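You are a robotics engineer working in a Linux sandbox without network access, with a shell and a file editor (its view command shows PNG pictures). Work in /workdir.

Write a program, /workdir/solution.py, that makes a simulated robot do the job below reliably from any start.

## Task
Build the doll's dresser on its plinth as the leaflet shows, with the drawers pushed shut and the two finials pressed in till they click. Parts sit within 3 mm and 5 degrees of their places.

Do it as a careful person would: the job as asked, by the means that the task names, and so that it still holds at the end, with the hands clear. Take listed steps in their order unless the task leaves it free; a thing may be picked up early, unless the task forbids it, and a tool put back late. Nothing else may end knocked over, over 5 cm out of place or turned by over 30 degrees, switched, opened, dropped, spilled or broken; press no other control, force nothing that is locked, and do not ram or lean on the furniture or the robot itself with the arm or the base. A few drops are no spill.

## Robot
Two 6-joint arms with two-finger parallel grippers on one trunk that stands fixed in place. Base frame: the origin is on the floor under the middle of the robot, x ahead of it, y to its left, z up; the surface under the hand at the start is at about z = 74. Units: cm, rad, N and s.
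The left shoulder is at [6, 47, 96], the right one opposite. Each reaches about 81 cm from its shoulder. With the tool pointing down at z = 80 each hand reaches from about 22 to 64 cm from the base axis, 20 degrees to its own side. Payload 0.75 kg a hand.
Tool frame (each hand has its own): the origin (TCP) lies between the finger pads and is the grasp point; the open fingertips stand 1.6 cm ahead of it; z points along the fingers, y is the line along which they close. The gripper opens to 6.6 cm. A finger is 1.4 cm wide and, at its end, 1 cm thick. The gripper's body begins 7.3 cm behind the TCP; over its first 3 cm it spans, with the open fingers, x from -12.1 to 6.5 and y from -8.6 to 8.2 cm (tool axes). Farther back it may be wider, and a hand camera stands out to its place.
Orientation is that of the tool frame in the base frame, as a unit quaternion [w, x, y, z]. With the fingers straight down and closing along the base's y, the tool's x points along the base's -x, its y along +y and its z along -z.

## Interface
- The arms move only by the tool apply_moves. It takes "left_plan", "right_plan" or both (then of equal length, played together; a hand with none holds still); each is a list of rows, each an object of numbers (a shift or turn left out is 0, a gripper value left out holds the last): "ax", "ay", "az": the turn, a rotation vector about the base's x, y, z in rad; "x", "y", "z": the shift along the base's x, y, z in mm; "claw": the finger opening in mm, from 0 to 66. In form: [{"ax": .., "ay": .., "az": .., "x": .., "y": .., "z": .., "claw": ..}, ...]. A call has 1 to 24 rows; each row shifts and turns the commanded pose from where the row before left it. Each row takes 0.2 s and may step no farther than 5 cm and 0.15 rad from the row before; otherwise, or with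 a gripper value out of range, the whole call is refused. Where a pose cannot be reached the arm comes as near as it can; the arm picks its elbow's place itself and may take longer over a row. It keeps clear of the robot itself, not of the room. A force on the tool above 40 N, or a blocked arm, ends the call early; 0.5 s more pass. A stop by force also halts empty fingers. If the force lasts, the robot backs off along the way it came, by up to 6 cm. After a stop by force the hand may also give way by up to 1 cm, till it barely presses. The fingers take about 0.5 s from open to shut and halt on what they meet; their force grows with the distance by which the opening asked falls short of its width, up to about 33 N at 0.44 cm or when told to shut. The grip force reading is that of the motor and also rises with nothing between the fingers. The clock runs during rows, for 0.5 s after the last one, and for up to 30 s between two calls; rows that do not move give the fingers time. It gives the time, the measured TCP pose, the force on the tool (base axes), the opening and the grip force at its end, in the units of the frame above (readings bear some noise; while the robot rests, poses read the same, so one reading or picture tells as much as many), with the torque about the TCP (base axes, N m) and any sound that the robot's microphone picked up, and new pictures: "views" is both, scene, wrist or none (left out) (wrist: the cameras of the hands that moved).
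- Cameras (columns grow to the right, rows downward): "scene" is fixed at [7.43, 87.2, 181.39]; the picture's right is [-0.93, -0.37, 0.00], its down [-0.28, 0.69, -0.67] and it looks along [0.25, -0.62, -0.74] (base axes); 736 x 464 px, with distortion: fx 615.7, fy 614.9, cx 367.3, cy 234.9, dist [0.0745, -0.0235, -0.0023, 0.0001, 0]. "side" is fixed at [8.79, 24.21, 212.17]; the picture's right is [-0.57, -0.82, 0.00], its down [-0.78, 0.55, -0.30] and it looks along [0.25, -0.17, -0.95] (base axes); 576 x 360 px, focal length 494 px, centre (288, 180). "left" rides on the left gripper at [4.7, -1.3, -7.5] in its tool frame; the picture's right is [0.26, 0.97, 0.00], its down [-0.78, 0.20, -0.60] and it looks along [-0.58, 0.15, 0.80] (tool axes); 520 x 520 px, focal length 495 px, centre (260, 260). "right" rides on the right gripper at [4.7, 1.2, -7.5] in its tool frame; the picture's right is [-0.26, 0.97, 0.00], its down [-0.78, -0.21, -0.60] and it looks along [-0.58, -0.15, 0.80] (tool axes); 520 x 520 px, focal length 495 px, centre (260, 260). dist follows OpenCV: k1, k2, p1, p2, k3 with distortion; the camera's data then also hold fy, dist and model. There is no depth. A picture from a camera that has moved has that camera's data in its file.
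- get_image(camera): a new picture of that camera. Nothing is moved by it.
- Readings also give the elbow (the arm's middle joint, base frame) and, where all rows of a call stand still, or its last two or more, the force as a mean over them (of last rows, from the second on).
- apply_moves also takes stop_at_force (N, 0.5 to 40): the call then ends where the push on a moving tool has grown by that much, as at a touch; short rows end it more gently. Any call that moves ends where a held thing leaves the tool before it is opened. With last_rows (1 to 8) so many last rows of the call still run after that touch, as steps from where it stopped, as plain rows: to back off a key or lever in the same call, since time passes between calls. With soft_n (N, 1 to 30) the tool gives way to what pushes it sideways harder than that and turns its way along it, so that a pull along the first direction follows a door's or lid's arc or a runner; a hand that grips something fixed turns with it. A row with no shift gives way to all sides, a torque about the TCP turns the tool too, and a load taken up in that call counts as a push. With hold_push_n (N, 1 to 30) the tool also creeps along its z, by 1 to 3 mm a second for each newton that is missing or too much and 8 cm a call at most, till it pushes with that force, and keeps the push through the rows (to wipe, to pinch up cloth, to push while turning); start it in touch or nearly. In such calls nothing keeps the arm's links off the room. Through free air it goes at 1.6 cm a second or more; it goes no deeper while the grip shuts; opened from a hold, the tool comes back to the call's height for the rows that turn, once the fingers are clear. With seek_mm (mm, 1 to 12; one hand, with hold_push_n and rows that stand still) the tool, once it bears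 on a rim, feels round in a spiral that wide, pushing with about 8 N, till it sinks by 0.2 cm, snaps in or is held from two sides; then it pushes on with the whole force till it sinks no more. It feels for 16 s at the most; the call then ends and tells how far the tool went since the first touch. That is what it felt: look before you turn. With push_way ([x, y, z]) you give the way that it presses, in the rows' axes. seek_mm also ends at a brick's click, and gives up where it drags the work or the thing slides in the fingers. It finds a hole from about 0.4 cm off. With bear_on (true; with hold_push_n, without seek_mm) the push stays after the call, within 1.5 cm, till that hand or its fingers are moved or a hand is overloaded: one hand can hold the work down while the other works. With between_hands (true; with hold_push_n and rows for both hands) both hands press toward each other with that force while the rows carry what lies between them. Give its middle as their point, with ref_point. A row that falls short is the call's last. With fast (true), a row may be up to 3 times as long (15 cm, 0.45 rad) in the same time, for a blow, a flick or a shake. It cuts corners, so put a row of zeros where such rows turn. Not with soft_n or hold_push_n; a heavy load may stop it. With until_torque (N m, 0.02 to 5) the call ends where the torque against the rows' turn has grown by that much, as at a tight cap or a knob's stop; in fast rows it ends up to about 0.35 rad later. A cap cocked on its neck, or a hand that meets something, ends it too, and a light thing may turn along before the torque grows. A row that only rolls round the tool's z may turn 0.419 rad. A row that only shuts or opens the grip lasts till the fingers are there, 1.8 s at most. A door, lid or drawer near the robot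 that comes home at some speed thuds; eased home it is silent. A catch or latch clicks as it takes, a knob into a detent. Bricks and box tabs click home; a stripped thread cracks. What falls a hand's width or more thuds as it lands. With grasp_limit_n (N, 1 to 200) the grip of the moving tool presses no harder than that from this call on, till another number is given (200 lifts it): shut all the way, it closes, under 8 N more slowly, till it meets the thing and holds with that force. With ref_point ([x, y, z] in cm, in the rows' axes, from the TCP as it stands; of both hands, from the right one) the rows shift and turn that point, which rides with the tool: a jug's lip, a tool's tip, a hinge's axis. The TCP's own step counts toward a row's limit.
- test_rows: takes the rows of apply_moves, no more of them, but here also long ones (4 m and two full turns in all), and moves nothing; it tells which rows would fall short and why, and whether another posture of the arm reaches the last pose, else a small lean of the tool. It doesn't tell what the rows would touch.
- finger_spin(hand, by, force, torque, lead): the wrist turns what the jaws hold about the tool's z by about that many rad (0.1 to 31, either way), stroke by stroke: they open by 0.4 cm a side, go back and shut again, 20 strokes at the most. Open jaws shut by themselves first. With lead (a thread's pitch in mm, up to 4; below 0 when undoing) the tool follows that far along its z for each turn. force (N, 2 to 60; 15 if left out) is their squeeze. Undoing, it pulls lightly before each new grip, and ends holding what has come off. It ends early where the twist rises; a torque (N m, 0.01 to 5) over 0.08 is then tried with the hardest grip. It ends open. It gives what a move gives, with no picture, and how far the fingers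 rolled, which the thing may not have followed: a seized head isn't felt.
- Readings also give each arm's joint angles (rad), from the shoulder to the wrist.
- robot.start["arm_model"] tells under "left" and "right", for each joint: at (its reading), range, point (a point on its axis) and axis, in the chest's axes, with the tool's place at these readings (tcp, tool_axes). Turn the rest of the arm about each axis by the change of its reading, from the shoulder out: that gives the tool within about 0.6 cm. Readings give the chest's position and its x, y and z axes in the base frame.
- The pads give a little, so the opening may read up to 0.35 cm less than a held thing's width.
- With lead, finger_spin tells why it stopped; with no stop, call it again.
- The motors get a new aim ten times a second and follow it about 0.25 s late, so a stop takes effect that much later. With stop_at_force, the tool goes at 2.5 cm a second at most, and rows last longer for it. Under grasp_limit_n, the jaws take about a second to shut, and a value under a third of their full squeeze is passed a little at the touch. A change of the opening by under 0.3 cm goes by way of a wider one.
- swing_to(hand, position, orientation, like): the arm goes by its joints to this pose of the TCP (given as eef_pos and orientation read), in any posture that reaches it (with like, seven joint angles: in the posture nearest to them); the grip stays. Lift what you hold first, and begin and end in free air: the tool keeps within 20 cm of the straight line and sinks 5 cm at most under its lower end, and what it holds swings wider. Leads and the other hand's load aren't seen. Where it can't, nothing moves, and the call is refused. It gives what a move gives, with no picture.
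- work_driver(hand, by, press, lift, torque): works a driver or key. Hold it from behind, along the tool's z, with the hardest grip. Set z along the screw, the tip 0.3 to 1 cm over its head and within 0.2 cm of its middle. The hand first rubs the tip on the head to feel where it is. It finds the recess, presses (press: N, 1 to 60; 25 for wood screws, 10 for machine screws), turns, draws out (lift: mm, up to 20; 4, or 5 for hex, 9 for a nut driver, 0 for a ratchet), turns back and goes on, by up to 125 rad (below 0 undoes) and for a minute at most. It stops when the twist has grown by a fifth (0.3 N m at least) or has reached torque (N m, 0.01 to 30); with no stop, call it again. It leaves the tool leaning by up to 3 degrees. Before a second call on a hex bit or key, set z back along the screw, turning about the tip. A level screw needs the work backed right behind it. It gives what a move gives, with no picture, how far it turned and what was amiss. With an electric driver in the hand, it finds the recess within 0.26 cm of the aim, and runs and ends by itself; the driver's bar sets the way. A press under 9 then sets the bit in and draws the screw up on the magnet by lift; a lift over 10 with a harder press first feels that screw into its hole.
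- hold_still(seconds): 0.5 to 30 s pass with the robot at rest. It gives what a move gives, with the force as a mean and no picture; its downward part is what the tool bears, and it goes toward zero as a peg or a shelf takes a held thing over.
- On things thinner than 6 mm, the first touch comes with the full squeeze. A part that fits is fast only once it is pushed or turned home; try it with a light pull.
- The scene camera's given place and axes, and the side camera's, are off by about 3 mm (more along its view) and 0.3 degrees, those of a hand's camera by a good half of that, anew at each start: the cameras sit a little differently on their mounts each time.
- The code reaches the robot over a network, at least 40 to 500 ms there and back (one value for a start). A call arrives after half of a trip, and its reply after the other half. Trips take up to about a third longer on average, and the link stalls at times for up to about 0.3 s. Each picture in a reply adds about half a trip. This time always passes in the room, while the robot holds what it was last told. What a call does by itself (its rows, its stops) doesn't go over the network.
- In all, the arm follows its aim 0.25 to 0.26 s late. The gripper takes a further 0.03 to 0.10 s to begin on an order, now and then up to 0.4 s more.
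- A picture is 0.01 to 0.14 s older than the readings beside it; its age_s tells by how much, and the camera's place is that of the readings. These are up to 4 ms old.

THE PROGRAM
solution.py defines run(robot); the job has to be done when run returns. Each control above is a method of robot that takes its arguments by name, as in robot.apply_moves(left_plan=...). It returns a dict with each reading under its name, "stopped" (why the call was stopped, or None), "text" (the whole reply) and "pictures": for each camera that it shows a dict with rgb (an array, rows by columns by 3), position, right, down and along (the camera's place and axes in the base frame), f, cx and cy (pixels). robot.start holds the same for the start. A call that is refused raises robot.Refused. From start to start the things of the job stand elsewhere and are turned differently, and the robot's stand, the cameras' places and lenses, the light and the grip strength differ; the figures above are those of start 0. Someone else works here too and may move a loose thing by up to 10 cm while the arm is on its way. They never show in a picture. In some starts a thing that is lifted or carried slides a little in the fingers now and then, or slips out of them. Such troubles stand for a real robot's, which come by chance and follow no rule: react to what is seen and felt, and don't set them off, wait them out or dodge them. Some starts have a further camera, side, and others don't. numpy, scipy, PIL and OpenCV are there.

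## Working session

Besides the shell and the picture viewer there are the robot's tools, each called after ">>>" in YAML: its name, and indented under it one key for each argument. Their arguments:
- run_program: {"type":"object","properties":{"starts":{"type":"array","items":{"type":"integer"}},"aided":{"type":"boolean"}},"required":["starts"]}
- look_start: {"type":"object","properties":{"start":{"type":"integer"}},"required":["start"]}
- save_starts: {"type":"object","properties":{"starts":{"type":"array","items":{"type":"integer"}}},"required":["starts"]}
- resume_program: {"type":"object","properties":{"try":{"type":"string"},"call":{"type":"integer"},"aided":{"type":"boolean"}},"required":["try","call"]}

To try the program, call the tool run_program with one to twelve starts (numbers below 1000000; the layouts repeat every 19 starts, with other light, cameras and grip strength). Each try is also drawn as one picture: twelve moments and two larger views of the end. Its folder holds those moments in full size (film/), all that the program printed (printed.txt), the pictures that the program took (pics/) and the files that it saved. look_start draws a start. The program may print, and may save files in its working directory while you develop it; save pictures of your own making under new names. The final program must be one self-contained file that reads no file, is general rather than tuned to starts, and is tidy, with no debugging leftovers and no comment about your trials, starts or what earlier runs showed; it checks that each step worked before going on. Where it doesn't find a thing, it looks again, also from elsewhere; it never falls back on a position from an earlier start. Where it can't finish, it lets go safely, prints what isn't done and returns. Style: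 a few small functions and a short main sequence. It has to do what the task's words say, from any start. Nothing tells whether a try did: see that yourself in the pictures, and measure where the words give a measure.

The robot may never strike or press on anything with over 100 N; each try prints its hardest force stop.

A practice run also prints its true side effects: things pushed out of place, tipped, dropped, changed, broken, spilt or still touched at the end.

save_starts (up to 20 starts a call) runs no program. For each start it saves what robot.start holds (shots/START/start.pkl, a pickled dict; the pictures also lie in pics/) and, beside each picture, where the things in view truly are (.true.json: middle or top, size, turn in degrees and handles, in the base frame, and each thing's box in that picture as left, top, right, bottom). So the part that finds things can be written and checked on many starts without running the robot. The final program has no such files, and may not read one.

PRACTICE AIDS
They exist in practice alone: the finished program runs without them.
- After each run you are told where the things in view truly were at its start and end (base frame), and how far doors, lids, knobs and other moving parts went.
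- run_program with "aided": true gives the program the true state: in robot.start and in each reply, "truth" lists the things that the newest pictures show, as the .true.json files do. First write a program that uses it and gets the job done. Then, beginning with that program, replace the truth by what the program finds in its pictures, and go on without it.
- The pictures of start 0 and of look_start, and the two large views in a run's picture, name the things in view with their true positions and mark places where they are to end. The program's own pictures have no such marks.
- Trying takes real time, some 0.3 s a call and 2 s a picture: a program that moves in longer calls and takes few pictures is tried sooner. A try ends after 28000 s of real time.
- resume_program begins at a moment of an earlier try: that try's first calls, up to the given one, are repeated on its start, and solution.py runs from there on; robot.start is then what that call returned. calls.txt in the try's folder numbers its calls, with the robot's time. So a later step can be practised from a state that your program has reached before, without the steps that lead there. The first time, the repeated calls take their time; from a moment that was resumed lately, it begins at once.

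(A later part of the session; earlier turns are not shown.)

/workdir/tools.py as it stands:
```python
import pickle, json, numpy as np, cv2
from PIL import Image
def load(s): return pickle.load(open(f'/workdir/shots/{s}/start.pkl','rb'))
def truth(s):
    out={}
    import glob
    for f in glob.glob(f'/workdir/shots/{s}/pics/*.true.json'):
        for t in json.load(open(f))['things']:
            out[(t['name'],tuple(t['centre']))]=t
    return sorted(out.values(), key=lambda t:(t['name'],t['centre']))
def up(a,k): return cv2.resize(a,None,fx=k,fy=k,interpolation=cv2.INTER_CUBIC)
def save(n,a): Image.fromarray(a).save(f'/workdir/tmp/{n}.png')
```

View /workdir/tmp/a.png

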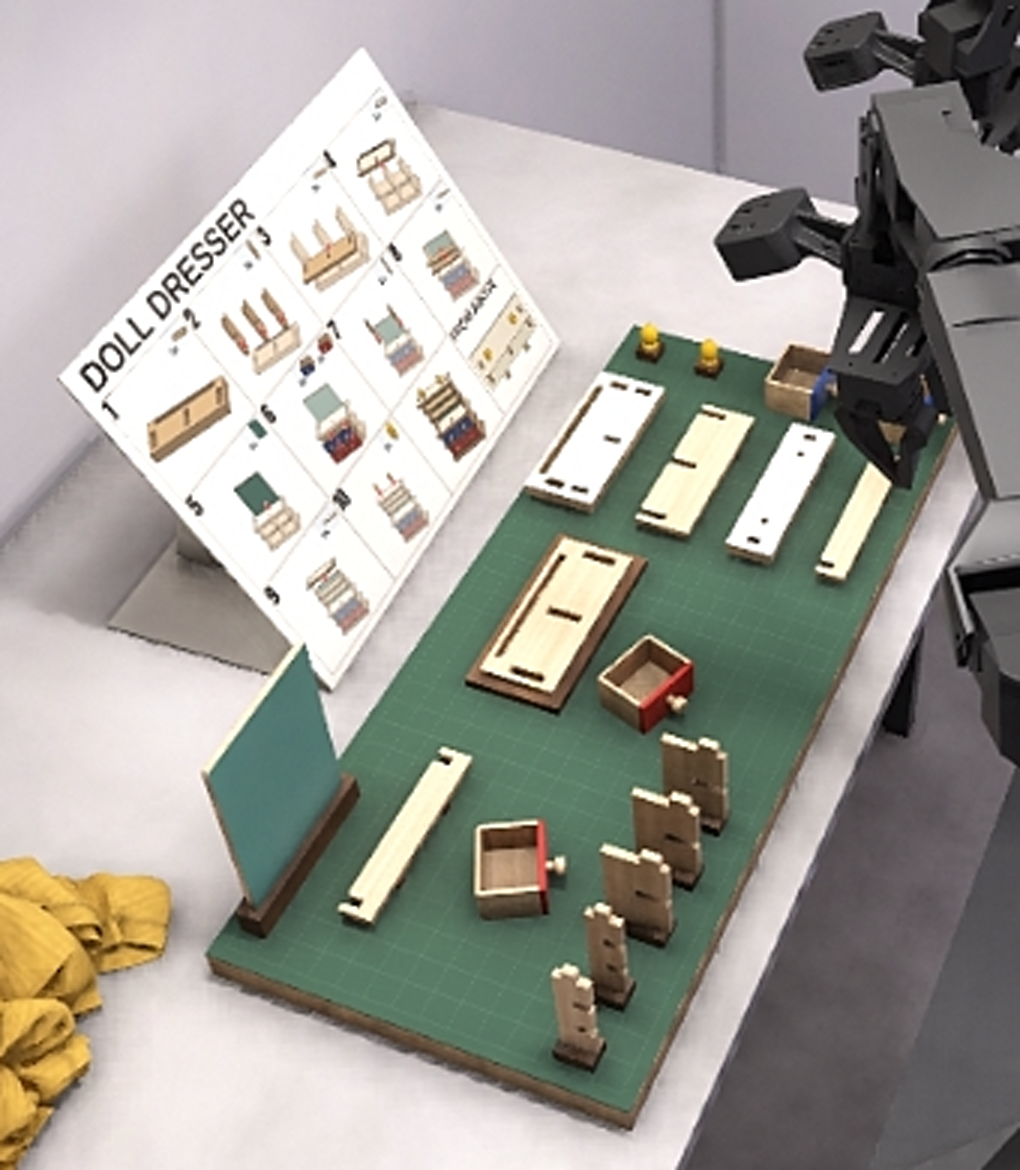

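View /workdir/tmp/b.png

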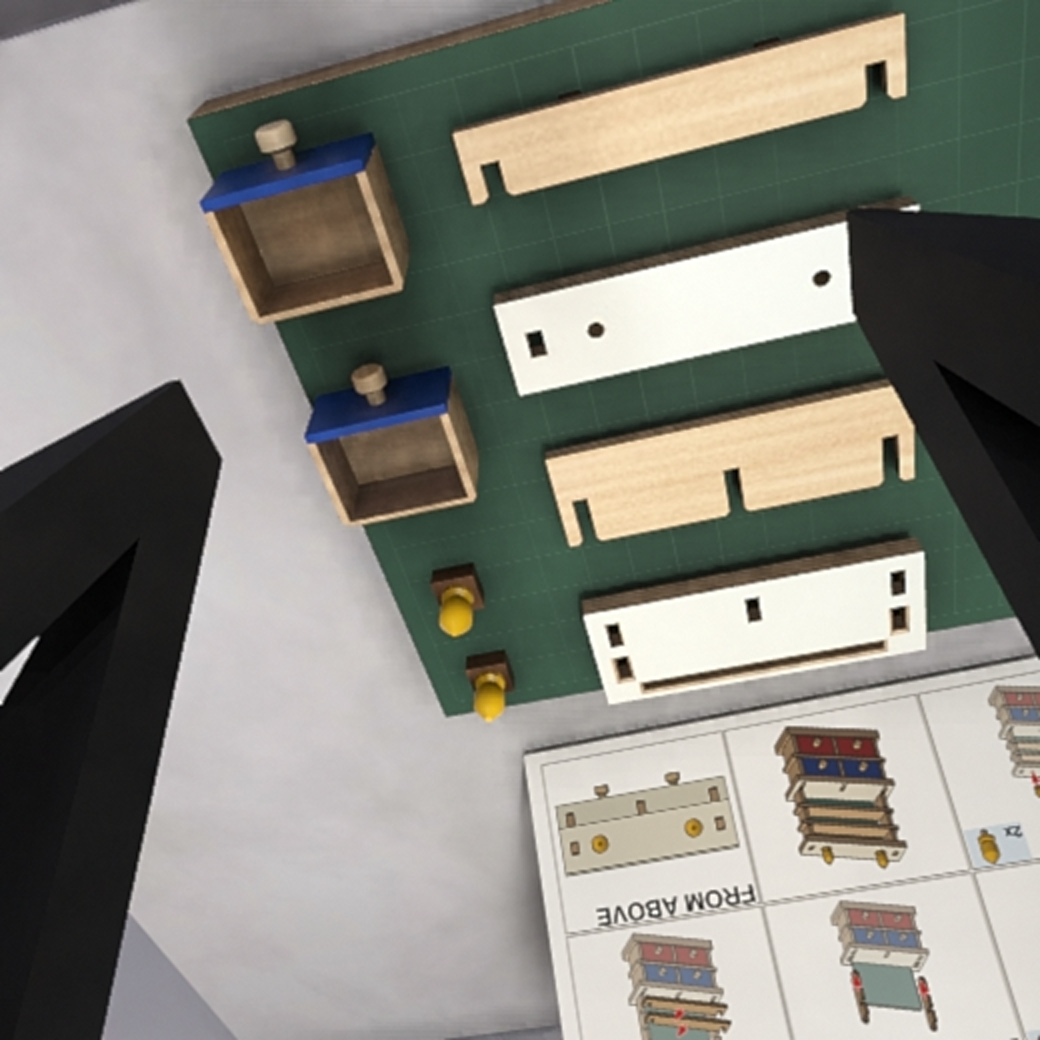

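View /workdir/tmp/c.png

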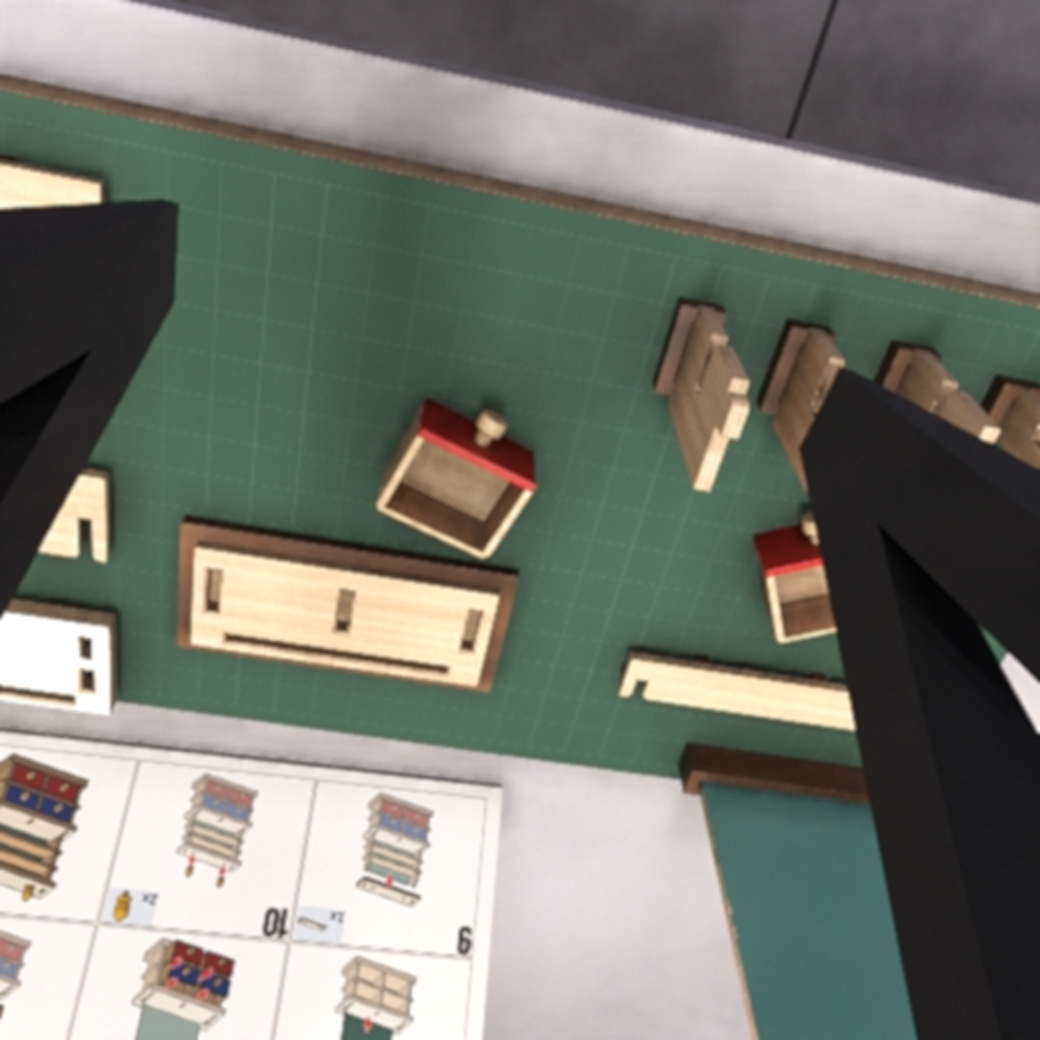

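```bash
cd /workdir; python3 -c "
from tools import *
ims=[load(s)['pictures']['scene']['rgb'] for s in range(1,13)]
ims=[cv2.resize(i,(552,348)) for i in ims]
save('a',np.vstack([np.hstack(ims[i*3:i*3+3]) for i in range(4)]))
for s in range(19):
    d=load(s); p=d['pictures']
    print(s,np.round(p['scene']['position']),p['scene']['f'],p['left']['f'],p['left'].get('dist'),p['right']['f'],p['right']['rgb'].shape,d['left_eef_pos'],d['right_eef_pos'],d['chest position'])
"
```

```text
0 [  7.  87. 181.] 615.7 495.3 None 495.3 (520, 520, 3) [27.34, 9.58, 107.72] [32.0, -14.98, 103.77] [-0.01, -0.01, 95.99]
1 [ 72.  74. 148.] 549.0 495.3 None 495.3 (520, 520, 3) [33.78, 10.46, 104.11] [37.11, -19.16, 102.86] [0.02, -0.0, 96.0]
2 [ 66. -54. 161.] 504.6 495.3 None 495.3 (520, 520, 3) [28.03, 7.25, 105.73] [32.48, -26.38, 110.0] [0.0, 0.01, 95.99]
3 [ 36. 111. 165.] 615.7 495.3 None 495.3 (520, 520, 3) [39.32, 13.85, 97.45] [26.04, -12.74, 107.05] [-0.0, -0.01, 95.99]
4 [  2. 115. 156.] 615.7 495.3 None 495.3 (520, 520, 3) [31.24, 16.67, 105.24] [34.35, -7.63, 101.01] [-0.0, 0.01, 96.0]
5 [-11. -58. 186.] 615.7 495.3 None 495.3 (520, 520, 3) [32.28, 14.35, 100.86] [41.08, -22.13, 100.16] [-0.0, -0.0, 95.99]
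6 [ 32. -44. 163.] 556.1 495.3 None 495.3 (520, 520, 3) [35.35, 22.4, 104.12] [34.06, -8.99, 101.44] [-0.0, -0.0, 96.0]
7 [ 40.  71. 143.] 512.3 495.3 None 495.3 (520, 520, 3) [33.12, 12.32, 100.36] [30.61, -17.76, 107.54] [0.02, 0.01, 95.99]
8 [ 12.  74. 145.] 588.6 495.3 None 495.3 (520, 520, 3) [34.13, 9.06, 101.39] [29.84, -19.07, 108.32] [-0.0, -0.0, 96.01]
9 [ 68.  96. 175.] 615.7 495.3 None 495.3 (520, 520, 3) [27.98, 7.32, 105.23] [34.47, -23.65, 108.72] [-0.02, -0.01, 96.01]
10 [ -0. -37. 165.] 470.7 495.3 None 495.3 (520, 520, 3) [34.64, 6.8, 100.25] [35.58, -31.38, 104.57] [-0.01, -0.0, 95.99]
11 [ 74. 101. 176.] 615.7 495.3 None 495.3 (520, 520, 3) [33.59, 11.01, 97.41] [31.38, -16.22, 105.36] [0.02, -0.0, 96.0]
12 [ 69.  56. 157.] 463.8 495.3 None 495.3 (520, 520, 3) [34.19, 8.75, 100.63] [39.17, -25.63, 100.14] [0.01, 0.02, 95.99]
13 [ 22.  79. 145.] 615.7 495.3 None 495.3 (520, 520, 3) [27.69, 8.46, 105.72] [31.91, -15.22, 104.44] [0.01, 0.0, 96.0]
14 [ 28.  75. 145.] 568.0 495.3 None 495.3 (520, 520, 3) [28.72, 3.43, 103.94] [33.87, -24.5, 108.74] [0.01, -0.01, 96.0]
15 [ 49. -63. 153.] 582.6 495.3 None 495.3 (520, 520, 3) [27.17, 9.97, 106.76] [31.63, -15.75, 103.64] [0.01, 0.02, 95.99]
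16 [ 78.  84. 183.] 615.7 495.3 None 495.3 (520, 520, 3) [34.08, 8.97, 97.37] [33.3, -25.25, 109.55] [0.01, 0.01, 96.01]
17 [ 10.  80. 148.] 601.9 495.3 None 495.3 (520, 520, 3) [33.54, 11.1, 102.88] [31.0, -17.03, 106.87] [-0.02, 0.01, 95.99]
18 [ 54.  63. 168.] 497.5 495.3 None 495.3 (520, 520, 3) [33.61, 10.96, 101.18] [30.27, -18.33, 108.43] [-0.01, -0.01, 96.0]
```

View /workdir/tmp/a.png

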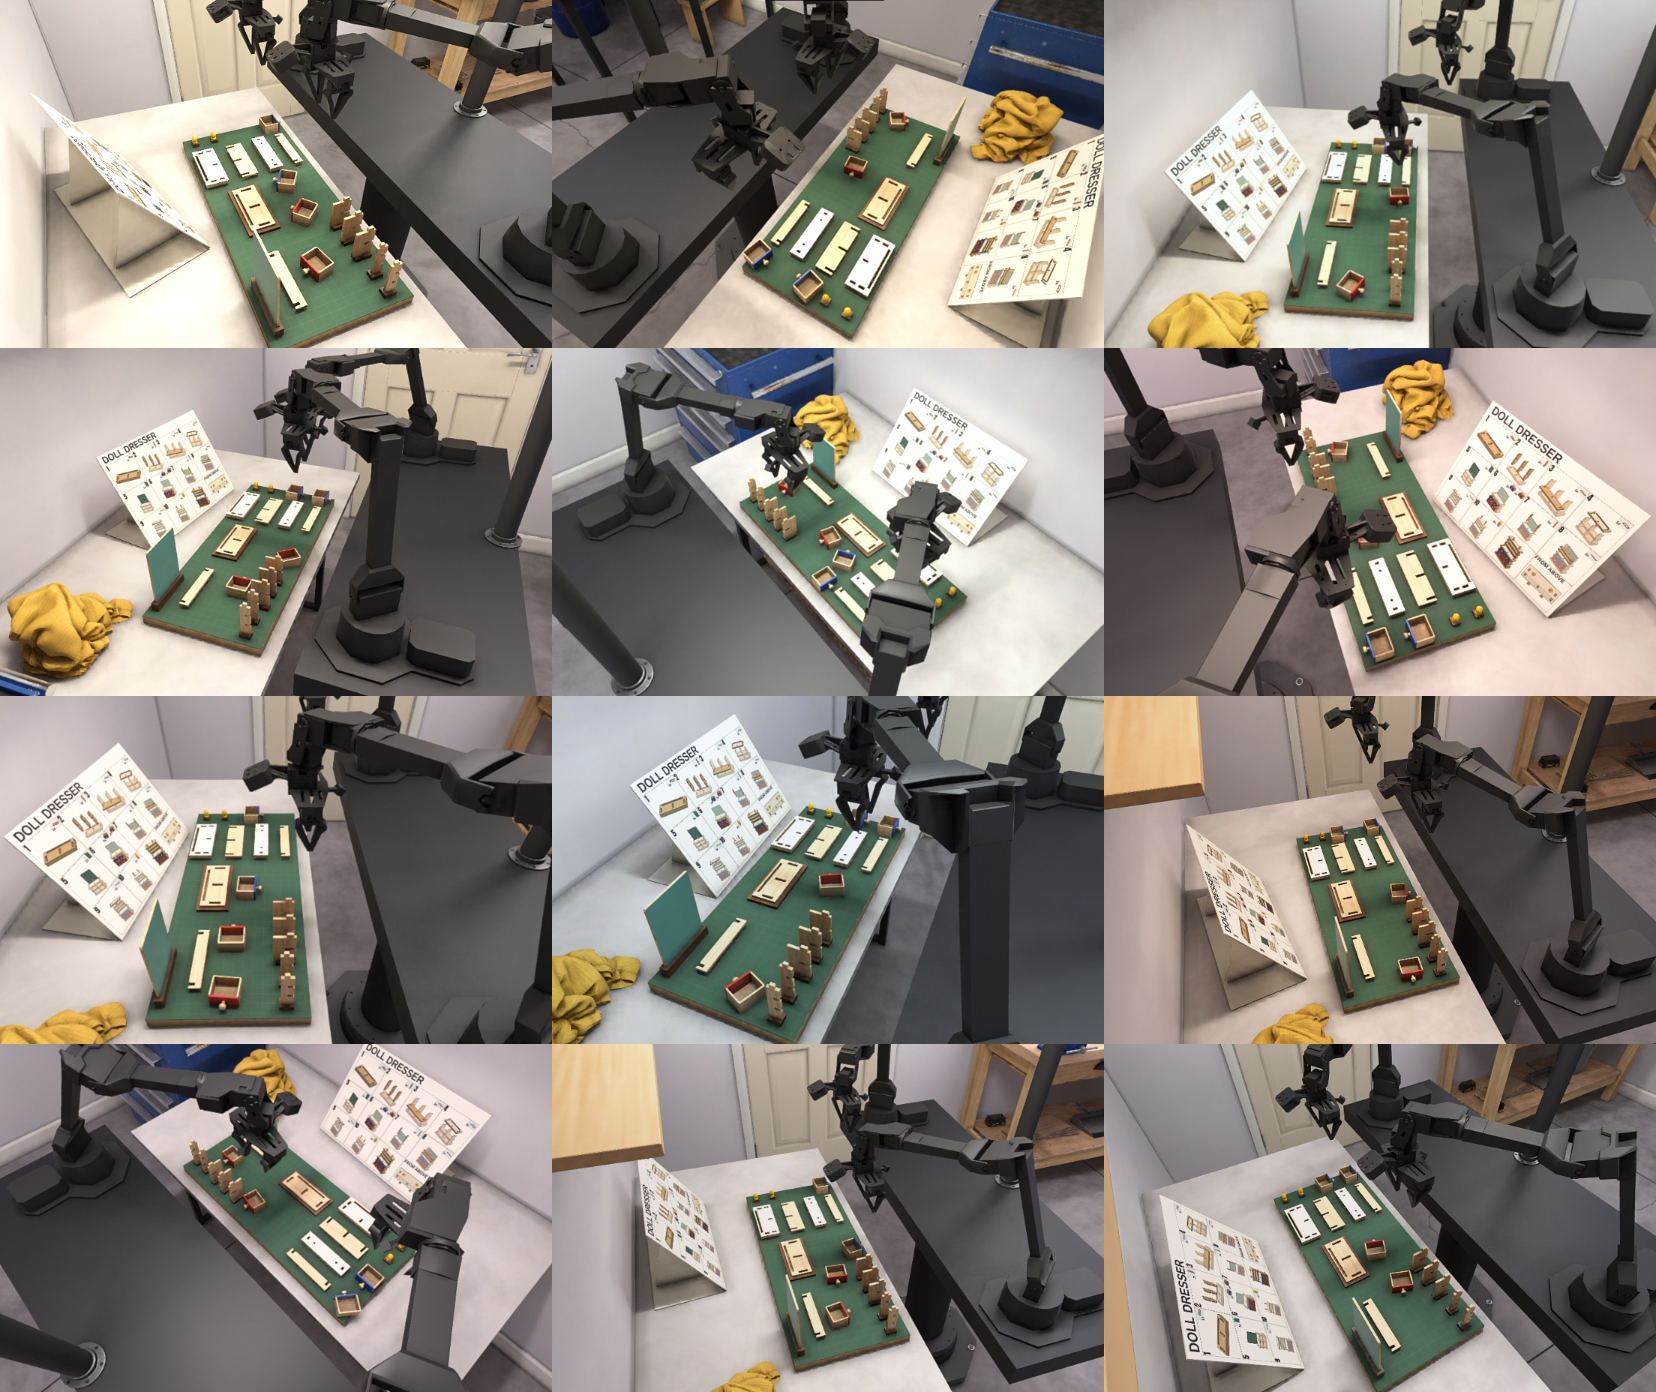

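>>> look_start:
  start: 1

```text
t: 0.0
left_eef_pos: [33.78, 10.46, 104.11]
left_orientation: [-0.006, 0.003, 1.0, 0.009]
left_ft_force: [-0.5, 1.2, 0.1]
left_torque: [0.05, 0.02, 0.01]
left_opening: 6.6
left_grip_force: 0.1
left_joint angles: [0.922, 0.372, 0.0, 1.124, 0.0, 1.669, 0.915]
left_elbow: [16.11, 34.11, 121.64]
right_eef_pos: [37.11, -19.16, 102.86]
right_orientation: [-0.009, -0.001, 1.0, -0.007]
right_ft_force: [-0.1, 0.7, 0.9]
right_torque: [-0.01, 0.0, 0.0]
right_opening: 6.59
right_grip_force: 0.1
right_joint angles: [0.73, 0.215, 0.0, 1.396, 0.002, 1.553, 0.726]
right_elbow: [14.79, -38.91, 124.1]
chest position: [0.02, -0.0, 96.0]
chest axes: [[1.0, 0.0, 0.0], [0.0, 1.0, 0.0], [0.0, 0.0, 1.0]]
pictures: runs/002_start1/pics/000_scene.png, runs/002_start1/pics/000_right.png, runs/002_start1/pics/000_left.png, runs/002_start1/pics/000_side.png
```

View /workdir/runs/002_start1/pics/000_left.png

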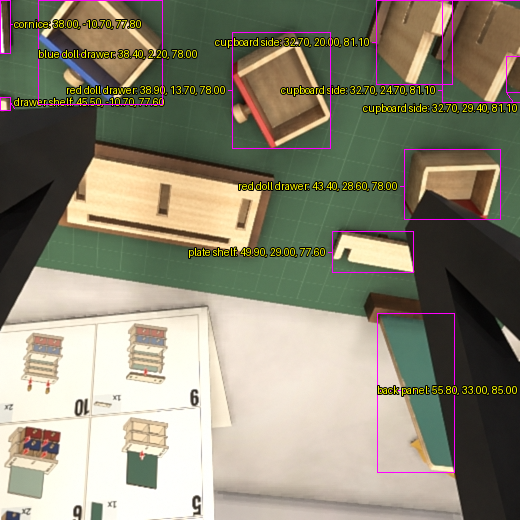

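```bash
cd /workdir; cat > solution.py <<'E'
import numpy as np, pickle
from scipy.spatial.transform import Rotation as Rot
DOWN=np.diag([-1.,1,-1])
def pose(r,h):
    w,x,y,z=r[h+'_orientation']; return np.array(r[h+'_eef_pos'],float),Rot.from_quat([x,y,z,w]).as_matrix()
def run(robot):
    log=[]
    last=robot.start
    cmd={h:pose(last,h) for h in('left','right')}
    def go(h,p,R,views='wrist',claw=None,tag=''):
        p0,R0=cmd[h]; d=np.array(p)-p0; w=Rot.from_matrix(R@R0.T).as_rotvec()
        n=int(max(np.linalg.norm(d)/3,np.linalg.norm(w)/.12,1))+1
        rows=[dict(x=d[0]*10/n,y=d[1]*10/n,z=d[2]*10/n,ax=w[0]/n,ay=w[1]/n,az=w[2]/n) for i in range(n)]+[{'x':0}]*2
        if claw is not None: rows=[dict(r,claw=claw) for r in rows]
        r=robot.apply_moves(**{h+'_plan':rows},views=views)
        cmd[h]=(np.array(p,float),R)
        pm,Rm=pose(r,h)
        print(tag,h,np.round(p,2),'err',np.round(pm-p,2),np.round(np.degrees(Rot.from_matrix(Rm@R.T).as_rotvec()),2),r[h+'_ft_force'],r['stopped'],r['t'])
        log.append((tag,h,p,R,r))
        return r
    def Rz(a): return Rot.from_euler('z',a,degrees=True).as_matrix()
    def Ry(a): return Rot.from_euler('y',a,degrees=True).as_matrix()
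    def Rx(a): return Rot.from_euler('x',a,degrees=True).as_matrix()
    go('right',[35,-35,105],DOWN)
    r=go('left',[50,14,108],DOWN)
    print(r['text']); print({k:v for k,v in r.items() if k not in('text','pictures')})
    for y in (14,4,-6):
        go('left',[61,y,104],Rz(-14)@Ry(-12)@DOWN,tag='leaf')
        go('left',[58,y,95],Rz(-14)@Ry(-8)@DOWN,tag='leaf')
    go('left',[45,10,100],DOWN)
    # plinth
    for p,R in (([46,9,90],DOWN),([46,9,85],DOWN),([50,9,90],Ry(30)@DOWN),([49,13,88],Rz(-60)@DOWN),([49,7,88],Rz(50)@DOWN)):
        go('left',p,R,tag='plinth')
    go('left',[40,10,100],DOWN)
    go('left',[32,12,92],Rz(90)@DOWN,tag='side')
    go('left',[32,13,87],Rx(30)@Rz(75)@DOWN,tag='side')
    go('left',[32,12,100],Rz(75)@DOWN,tag='side')
    go('left',[28,27,100],DOWN,tag='side')
    go('left',[28,37,95],DOWN,tag='side')
    go('left',[32,47,97],Rz(-90)@DOWN,tag='side')
    go('left',[32,46,88],Rx(-30)@Rz(-105)@DOWN,tag='side')
    go('left',[32,46,100],Rz(-90)@DOWN,tag='side')
    go('left',[43,29,104],DOWN,tag='back')
    go('left',[52,31,104],DOWN,tag='back')
    go('left',[35,35,108],DOWN)
    for x in (30,36,43,50):
        go('right',[x,-10.7,90],DOWN,tag='flat')
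        go('right',[x+4,-10.7,90],Ry(30)@DOWN,tag='flat')
    go('right',[49,-23,88],DOWN,tag='finial')
    go('right',[49,-23,83],DOWN,tag='finial')
    go('right',[49,-23,95],DOWN,tag='finial')
    go('right',[45,-19,88],Rz(90)@DOWN,tag='flat')
    go('right',[31,-23,88],DOWN,tag='drawer')
    go('right',[31,-23,88],Rz(90)@DOWN,tag='drawer')
    pickle.dump(log,open('log.pkl','wb'))
E
```

```text
(no output)
```

>>> run_program:
  starts: [1]
  aided: true

```text
start 1: the program ran to its end; ended at 93 s after 40 calls; force stops 0; side effects: none; picture: runs/003_start1/film.png
truly, at the start (base frame, cm): cupboard side middle [32.7, 20.0, 81.1], turned -90.0 degrees; cupboard side middle [32.7, 24.7, 81.1], turned -90.0 degrees; cupboard side middle [32.7, 29.4, 81.1], turned -90.0 degrees; drawer shelf middle [45.5, -10.7, 77.6], turned -90.0 degrees; dresser worktop middle [54.2, -10.7, 77.8], turned -90.0 degrees; back panel middle [55.8, 33.0, 85.0], turned -90.0 degrees; red doll drawer middle [38.9, 13.7, 78.0], turned 41.0 degrees; red doll drawer middle [43.4, 28.6, 78.0], turned 104.0 degrees; blue doll drawer middle [38.4, 2.2, 78.0], turned 56.0 degrees; blue doll drawer middle [31.5, -23.3, 78.0], turned -90.0 degrees; rack side middle [32.4, 34.5, 81.6], turned -90.0 degrees; rack side middle [32.4, 39.0, 81.6], turned -90.0 degrees; plate shelf middle [31.5, -10.7, 77.6], turned -90.0 degrees; plate shelf middle [49.9, 29.0, 77.6], turned -90.0 degrees; cornice middle [38.0, -10.7, 77.8], turned -90.0 degrees; finial middle [49.5, -23.3, 78.3], turned -90.0 degrees
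truly, at the end (base frame, cm): cupboard side middle [32.6, 20.0, 81.1], turned -90.0 degrees; cupboard side middle [36.4, 27.0, 77.5], turned 0.0 degrees; cupboard side middle [32.7, 29.4, 81.1], turned -90.0 degrees; drawer shelf middle [45.5, -10.7, 77.6], turned -90.0 degrees; dresser worktop middle [54.2, -10.7, 77.8], turned -90.0 degrees; back panel middle [55.8, 33.0, 85.0], turned -90.0 degrees; red doll drawer middle [38.9, 13.7, 78.0], turned 40.0 degrees; red doll drawer middle [43.4, 28.7, 78.0], turned 105.0 degrees; blue doll drawer middle [38.4, 2.2, 78.0], turned 56.0 degrees; blue doll drawer middle [31.5, -23.3, 78.0], turned -90.0 degrees; rack side middle [32.4, 34.5, 81.6], turned -90.0 degrees; rack side middle [32.4, 39.0, 81.6], turned -90.0 degrees; plate shelf middle [31.5, -10.7, 77.6], turned -90.0 degrees; plate shelf middle [49.9, 29.0, 77.6], turned -90.0 degrees; cornice middle [38.1, -10.7, 77.8], turned -90.0 degrees; finial middle [49.5, -23.3, 78.3], turned -90.0 degrees
-18.32  10.38  -6.73] [-13.58   1.22  12.12] [4.1, -5.5, -0.5] None 37.5
side left [32 13 87] err [-18.32   9.38  -1.73] [-42.99  -4.17  27.5 ] [3.9, -4.8, -0.9] None 38.5
side left [ 32  12 100] err [-18.36   9.53  -1.99] [-42.4   10.31  25.67] [1.7, -3.1, -0.8] None 40.8
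side left [ 28  27 100] err [-18.59   9.16  -1.7 ] [-1.3  45.2  26.22] [-4.4, 1.2, -3.2] None 44.2
side left [28 37 95] err [-18.26   1.3    2.31] [-1.54 44.96 25.86] [4.0, -3.1, 0.6] None 45.4
side left [32 47 97] err [-22.28  -8.55   0.25] [ 36.51  38.29 110.23] [-2.2, 1.5, 0.5] None 46.4
side left [32 46 88] err [-22.3   -7.53   9.27] [ 58.65  68.54 115.6 ] [-0.3, 0.3, -0.2] None 47.4
side left [ 32  46 100] err [-22.31  -7.53  -2.73] [ 36.61  38.19 110.12] [0.0, -0.1, -1.4] None 48.5
back left [ 43  29 104] err [-22.58  -7.1   -3.32] [-37.29  35.76 109.78] [-1.3, 3.4, -2.8] None 52.5
back left [ 52  31 104] err [-22.82  -7.33  -3.38] [-36.91  36.22 110.04] [-6.0, 1.2, -1.5] None 54.5
 left [ 35  35 108] err [-22.2   -7.29  -2.69] [-38.12  35.89 109.48] [4.2, -2.3, 2.9] None 56.9
flat right [ 30.  -10.7  90. ] err [-0.08 -0.48 -0.09] [-0.23 -0.34 -0.11] [-5.3, -9.5, -0.7] None 60.1
flat right [ 34.  -10.7  90. ] err [-0.34 -0.24  0.06] [-0.31 -0.45 -0.27] [-11.1, -9.0, -0.9] None 62.3
flat right [ 36.  -10.7  90. ] err [ 0.17 -0.31 -0.7 ] [-0.69  0.57 -0.11] [7.1, 8.0, -1.7] None 64.5
flat right [ 40.  -10.7  90. ] err [-0.2  -0.09  0.  ] [-0.39 -0.45 -0.13] [-15.8, -12.6, -1.3] None 66.7
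flat right [ 43.  -10.7  90. ] err [ 0.01 -0.23 -0.95] [-0.69  0.57  0.  ] [13.2, 11.2, -0.4] None 69.1
flat right [ 47.  -10.7  90. ] err [-1.42 -0.03 -0.11] [-0.22 -8.91  0.06] [-6.9, -5.0, 0.8] None 70.7
flat right [ 50.  -10.7  90. ] err [-1.2  -0.33 -1.38] [-0.46 -7.8   0.23] [14.8, 11.6, -0.9] None 72.9
flat right [ 54.  -10.7  90. ] err [-3.38 -0.1  -0.2 ] [  0.  -24.5   0. ] [-7.8, -6.2, 0.5] None 74.4
finial right [ 49 -23  88] err [-3.43  0.02 -0.48] [ -0.12 -23.65   0.81] [7.9, 7.0, -3.1] None 76.8
finial right [ 49 -23  83] err [-3.39  0.    0.68] [  0.58 -24.82   0.58] [1.5, 1.3, 3.5] None 78.5
finial right [ 49 -23  95] err [-3.69 -0.27 -1.11] [ -0.58 -23.18   0.46] [-1.3, 0.9, -6.3] None 80.7
flat right [ 45 -19  88] err [-3.89 -0.12  0.04] [24.65  2.12  0.  ] [-8.7, -3.9, -0.4] None 84.7
drawer right [ 31 -23  88] err [-3.34 -0.32  0.12] [ -0.12 -24.71   0.12] [4.2, 4.1, -2.5] None 88.7
drawer right [ 31 -23  88] err [-3.86 -0.33  0.32] [24.49  1.8   0.33] [-7.1, -2.8, 0.5] None 92.7
```

```bash
cd /workdir/runs/003_start1; ls . pics | head -30; cut -c1-600 printed.txt | head -42; python3 -c "
import pickle
L=pickle.load(open('log.pkl','rb'))
for l in L[2:8]: print(l[4]['text'][:700]); print()
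"
```

```text
.:
calls.txt
film
film.png
log.pkl
pics
printed.txt
solution.py

pics:
000_left.json
000_left.png
000_right.json
000_right.png
000_scene.json
000_scene.png
000_side.json
000_side.png
001_right.json
001_right.png
002_left.json
002_left.png
003_left.json
003_left.png
005_left.json
005_left.png
006_left.json
006_left.png
007_left.json
007_left.png
 right [ 35 -35 105] err [0.13 0.25 0.18] [0.46 0.23 0.  ] [7.8, 5.7, 2.2] None 2.4
 left [ 50  14 108] err [-4.8  -0.97 -1.21] [0.23 0.8  0.46] [-6.6, 5.8, -2.4] None 4.2
t: 4.2
left_eef_pos: [45.2, 13.03, 106.79]
left_orientation: [-0.007, -0.004, 1.0, 0.002]
left_ft_force: [-6.6, 5.8, -2.4]
left_torque: [-0.01, -0.11, 0.13]
left_opening: 6.6
left_grip_force: 0.1
left_joint angles: [0.71, 0.801, 0.0, 0.279, 0.007, 2.075, 0.724]
left_elbow: [25.69, 29.93, 112.2]
left hand out of reach, approached as far as the arm can: row 5 (row 5: the arm is stretched; short by 2.3 cm and 0.0 rad)
right_eef_pos: [35.08, -34.77, 105.21]
right_orientation: [-0.001, 0.0, 1.0, 0.004]
right_ft_force: [7.4, 4.4, 3.8]
right_torque: [-0.05, 0.11, -0.08]
right_opening: 6.59
right_grip_force: 0.0
right_joint angles: [0.393, -0.145, 0.0, 1.761, 0.009, 1.525, 0.393]
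right_elbow: [7.26, -46.61, 126.63]
left joints allow a turn about the tool's z of: [3.665, -2.269]
chest position: [0.02, -0.0, 96.0]
chest axes: [[1.0, 0.0, 0.0], [0.0, 1.0, 0.0], [0.0, 0.0, 1.0]]
{'stopped': None, 't': 4.2, 'left_eef_pos': [45.2, 13.03, 106.79], 'left_orientation': [-0.007, -0.004, 1.0, 0.002], 'left_ft_force': [-6.6, 5.8, -2.4], 'left_torque': [-0.01, -0.11, 0.13], 'left_opening': 6.6, 'left_grip_force': 0.1, 'left_joint angles': [0.71, 0.801, 0.0, 0.279, 0.007, 2.075, 0.724], 'left_elbow': [25.69, 29.93, 112.2], 'left hand out of reach, approached as far as the arm can': 'row 5 (row 5: the arm is stretched; short by 2.3 cm and 0.0 rad)', 'right_eef_pos': [35.08, -34.77, 105.21], 'right_orientation': [-0.001, 0.0, 1.0, 0.004], 'right_ft_force': [7.4, 4.4, 3.8], 'right
leaf left [ 61  14 104] err [-14.96  -1.32   1.48] [ 1.93 11.88 12.84] [8.9, -9.6, 3.2] None 5.2
leaf left [58 14 95] err [-14.95  -0.56   1.57] [ 2.88 11.43 12.79] [12.0, -10.2, 2.0] None 7.2
leaf left [ 61   4 104] err [-16.69   4.6   -2.37] [ 2.33 13.33 12.85] [-8.3, 9.2, -3.6] None 8.8
leaf left [58  4 95] err [-16.73   4.64  -3.28] [ 3.81 13.39 12.93] [10.9, -11.3, -0.8] None 10.8
leaf left [ 61  -6 104] err [-18.6   10.51  -7.5 ] [ 3.04 15.21 12.76] [-3.7, 4.5, 1.2] None 12.2
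leaf left [58 -6 95] err [-18.6   10.83  -8.61] [ 4.49 15.16 12.94] [13.5, -15.2, -1.8] None 14.2
 left [ 45  10 100] err [-18.56  10.26  -7.41] [ 2.42 15.09 12.21] [6.3, -6.6, -1.5] None 17.1
plinth left [46  9 90] err [-18.65  10.39  -6.84] [ 1.61 14.5  12.78] [-0.6, -0.8, 3.3] None 19.1
plinth left [46  9 85] err [-18.58  10.05  -6.02] [ 0.92 14.28 12.67] [-3.5, 2.6, 15.0] None 20.7
plinth left [50  9 90] err [-18.85  10.58  -7.11] [ 8.05 14.65 10.48] [-8.5, 5.4, 1.5] None 22.9
plinth left [49 13 88] err [-18.64  10.63  -7.58] [14.18  7.51 13.41] [6.3, -5.5, -3.8] None 26.2
plinth left [49  7 88] err [-18.75  10.54  -7.57] [-9.22 11.07 12.73] [6.4, -6.2, -3.1] None 30.6
 left [ 40  10 100] err [-18.64  10.56  -7.4 ] [ 2.3  15.55 13.25] [1.8, -2.1, -5.1] None 33.4
side left [32 12 92] err [-18.32  10.38  -6.73] [-13.58   1.22  12.12] [4.1, -5.5, -0.5] None 37.5
side left [32 13 87] err [-18.32   9.38  -1.73] [-42.99  -4.17  27.5 ] [3.9, -4.8, -0.9] None 38.5
side left [ 32  12 100] err [-18.36   9.53  -1.99] [-42.4   10.31  25.67] [1.7, -3.1, -0.8] None 40.8
side left [ 28  27 100] err [-18.59   9.16  -1.7 ] [-1.3  45.2  26.22] [-4.4, 1.2, -3.2] None 44.2
side left [28 37 95] err [-18.26   1.3    2.31] [-1.54 44.96 25.86] [4.0, -3.1, 0.6] None 45.4
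t: 5.2
left_eef_pos: [46.04, 12.68, 105.48]
left_orientation: [0.0, 0.01, 1.0, 0.003]
left_ft_force: [8.9, -9.6, 3.2]
left_torque: [0.03, 0.13, 0.11]
left_opening: 6.6
left_grip_force: 0.0
left_joint angles: [0.71, 0.805, 0.0, 0.321, -0.005, 2.021, 0.688]
left_elbow: [25.66, 30.32, 112.59]
left hand out of reach, approached as far as the arm can: row 1 (row 1: the arm is stretched; short by 2.1 cm and 0.052 rad)
right_eef_pos: [35.07, -34.78, 105.2]
right_orientation: [-0.002, 0.0, 1.0, 0.004]
right_ft_force: [8.2, 3.7, 2.8]
right_torque: [-0.06, 0.1, -0.08]
right_opening: 6.59
right_grip_force: 0.1
right_joint angles: [0.393, -0.145, 0.0, 1.763, 0.009, 1.525, 0.393]
right_elbow: [7.26, -46.

t: 7.2
left_eef_pos: [43.05, 13.44, 96.57]
left_orientation: [-0.032, 0.011, 0.999, 0.012]
left_ft_force: [12.0, -10.2, 2.0]
left_mean force: [13.03, -10.45, 1.57]
left_torque: [0.11, 0.04, -0.08]
left_opening: 6.6
left_grip_force: 0.0
left_joint angles: [0.726, 0.574, 0.0, 1.045, 0.024, 1.587, 0.703]
left_elbow: [21.59, 33.06, 118.04]
right_eef_pos: [35.05, -34.79, 105.19]
right_orientation: [-0.002, 0.0, 1.0, 0.004]
right_ft_force: [7.4, 3.7, 2.4]
right_mean force: [6.61, 3.64, 2.67]
right_torque: [-0.02, 0.11, -0.08]
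right_opening: 6.59
right_grip_force: 0.1
right_joint angles: [0.393, -0.145, 0.0, 1.763, 0.009, 1.525, 0.391]
right_elbow: [7.26, -46.61, 126.63]
left joints allow a turn ab

t: 8.8
left_eef_pos: [44.31, 8.6, 101.63]
left_orientation: [-0.013, 0.01, 1.0, 0.005]
left_ft_force: [-8.3, 9.2, -3.6]
left_torque: [-0.11, -0.04, -0.13]
left_opening: 6.6
left_grip_force: 0.1
left_joint angles: [0.782, 0.873, 0.0, 0.328, 0.012, 1.967, 0.766]
left_elbow: [25.02, 28.08, 110.83]
left hand out of reach, approached as far as the arm can: row 3 (row 3: the arm is stretched; short by 1.7 cm and 0.0 rad)
right_eef_pos: [35.04, -34.8, 105.19]
right_orientation: [-0.002, 0.0, 1.0, 0.004]
right_ft_force: [6.1, 3.3, 1.8]
right_torque: [0.0, 0.1, -0.07]
right_opening: 6.59
right_grip_force: 0.0
right_joint angles: [0.393, -0.147, 0.0, 1.763, 0.009, 1.525, 0.391]
right_elbow: [7.26, -46

t: 10.8
left_eef_pos: [41.27, 8.64, 91.72]
left_orientation: [-0.05, 0.01, 0.999, 0.018]
left_ft_force: [10.9, -11.3, -0.8]
left_mean force: [12.37, -11.92, -0.11]
left_torque: [0.0, -0.05, -0.08]
left_opening: 6.6
left_grip_force: 0.1
left_joint angles: [0.81, 0.714, 0.0, 0.963, 0.047, 1.56, 0.785]
left_elbow: [22.78, 29.33, 114.8]
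right_eef_pos: [35.03, -34.81, 105.18]
right_orientation: [-0.002, 0.0, 1.0, 0.004]
right_ft_force: [5.8, 3.2, 1.2]
right_mean force: [5.94, 3.39, 2.17]
right_torque: [-0.06, 0.06, -0.06]
right_opening: 6.59
right_grip_force: 0.1
right_joint angles: [0.393, -0.147, 0.0, 1.765, 0.009, 1.525, 0.391]
right_elbow: [7.26, -46.61, 126.63]
left joints allow a turn about

t: 12.2
left_eef_pos: [42.4, 4.51, 96.5]
left_orientation: [-0.03, 0.011, 0.999, 0.009]
left_ft_force: [-3.7, 4.5, 1.2]
left_torque: [-0.11, -0.06, -0.14]
left_opening: 6.6
left_grip_force: 0.0
left_joint angles: [0.852, 1.007, 0.0, 0.243, 0.035, 1.944, 0.841]
left_elbow: [24.35, 25.41, 107.16]
left hand out of reach, approached as far as the arm can: row 3 (row 3: the arm is stretched; short by 2.6 cm and 0.017 rad)
right_eef_pos: [35.02, -34.81, 105.17]
right_orientation: [-0.002, 0.0, 1.0, 0.004]
right_ft_force: [5.0, 4.5, 2.3]
right_torque: [-0.04, 0.08, -0.1]
right_opening: 6.59
right_grip_force: 0.1
right_joint angles: [0.393, -0.147, 0.0, 1.765, 0.009, 1.525, 0.391]
right_elbow: [7.26

t: 14.2
left_eef_pos: [39.4, 4.83, 86.39]
left_orientation: [-0.066, 0.01, 0.998, 0.022]
left_ft_force: [13.5, -15.2, -1.8]
left_mean force: [13.44, -14.74, -1.96]
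left_torque: [0.07, 0.03, -0.15]
left_opening: 6.6
left_grip_force: 0.0
left_joint angles: [0.874, 0.857, 0.0, 0.88, 0.072, 1.525, 0.845]
left_elbow: [23.21, 26.57, 111.01]
right_eef_pos: [35.01, -34.82, 105.17]
right_orientation: [-0.002, 0.0, 1.0, 0.004]
right_ft_force: [5.5, 2.6, 1.9]
right_mean force: [5.15, 2.87, 1.57]
right_torque: [-0.02, 0.1, -0.08]
right_opening: 6.59
right_grip_force: 0.1
right_joint angles: [0.393, -0.147, 0.0, 1.765, 0.009, 1.525, 0.391]
right_elbow: [7.26, -46.61, 126.63]
left joints allow a turn abou
```

```bash
cd /workdir; cat > kin.py <<'E'
import numpy as np
from scipy.spatial.transform import Rotation as Rot
def rv(v): return Rot.from_rotvec(v).as_matrix()
def fk_model(m,q,chest=np.array([0,0,96.])):
    R=np.eye(3); t=np.zeros(3)
    for i in range(7):
        a=np.array(m['axis'][i])
        if not a.any(): continue
        a=a/np.linalg.norm(a); p=np.array(m['point'][i]); Ri=rv(a*(q[i]-m['at'][i]))
        t=R@(p-Ri@p)+t; R=R@Ri
    return R@np.array(m['tcp'])+t+chest, R@np.array(m['tool_axes']).T
E
python3 -c "
from tools import *; from kin import *
np.set_printoptions(precision=3,suppress=True,linewidth=150)
d=load(1)
for h in ('left','right'):
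    m=d['arm_model'][h]
    # zero config geometry
    R=np.eye(3); t=np.zeros(3)
    for i in range(7):
        a=np.array(m['axis'][i])
        if not a.any(): continue
        p=np.array(m['point'][i])
        print(i,R@p+t,R@a)
        Ri=rv(a/np.linalg.norm(a)*(0-m['at'][i])); t=R@(p-Ri@p)+t; R=R@Ri
    print(fk_model(m,np.zeros(7)))
L=pickle.load(open('runs/003_start1/log.pkl','rb'))
for l in L[::4]:
    h=l[1]; r=l[4]; p,R=fk_model(d['arm_model'][h],r[h+'_joint angles']); w,x,y,z=r[h+'_orientation']
    print(h,p-r[h+'_eef_pos'],np.degrees(Rot.from_matrix(R@Rot.from_quat([x,y,z,w]).as_matrix().T).as_rotvec()))
ims=[l[4]['pictures'][l[1]]['rgb'][::-1,::-1] for l in L if l[1] in l[4]['pictures']]
save('a',np.vstack([np.hstack(ims[1:4]),np.hstack(ims[4:7])]))
"
```

```text
0 [ 6.   47.   -4.81] [ 0.  0. -1.]
1 [ 6. 47.  0.] [0. 1. 0.]
3 [11.95  47.001 30.002] [0. 1. 0.]
4 [11.954 47.004 50.006] [ 0.  0. -1.]
5 [11.956 47.001 60.005] [-0.  1.  0.]
6 [11.954 47.003 70.478] [ 0.  0. -1.]
(array([ 11.954,  47.   , 175.98 ]), array([[ 1.   ,  0.001, -0.001],
       [-0.001,  1.   , -0.   ],
       [ 0.001,  0.   ,  1.   ]]))
0 [  6.  -47.   -4.8] [0. 0. 1.]
1 [  6. -47.   0.] [0. 1. 0.]
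3 [ 11.958 -47.006  30.   ] [0. 1. 0.]
4 [ 11.955 -47.003  49.994] [0. 0. 1.]
5 [ 11.954 -47.004  59.995] [0. 1. 0.]
6 [ 11.951 -47.004  70.478] [ 0. -0.  1.]
(array([ 11.947, -47.004, 175.97 ]), array([[ 1.   , -0.001, -0.001],
       [ 0.001,  1.   , -0.   ],
       [ 0.001,  0.   ,  1.   ]]))
right [ 0.017  0.02  -0.026] [-0.018  0.002 -0.07 ]
left [ 0.038  0.002 -0.041] [ 0.026 -0.009  0.011]
left [-0.006  0.028 -0.038] [ 0.036 -0.009  0.044]
left [ 0.017  0.012 -0.015] [-0.004  0.053 -0.02 ]
left [0.029 0.017 0.003] [0.039 0.042 0.05 ]
left [-0.009  0.    -0.024] [ 0.02   0.029 -0.013]
left [ 0.038 -0.01  -0.015] [-0.017 -0.047  0.011]
right [0.005 0.038 0.035] [ 0.117 -0.003  0.029]
right [-0.024 -0.018 -0.051] [-0.058  0.165 -0.007]
right [-0.021  0.023 -0.007] [-0.084 -0.025  0.051]
```

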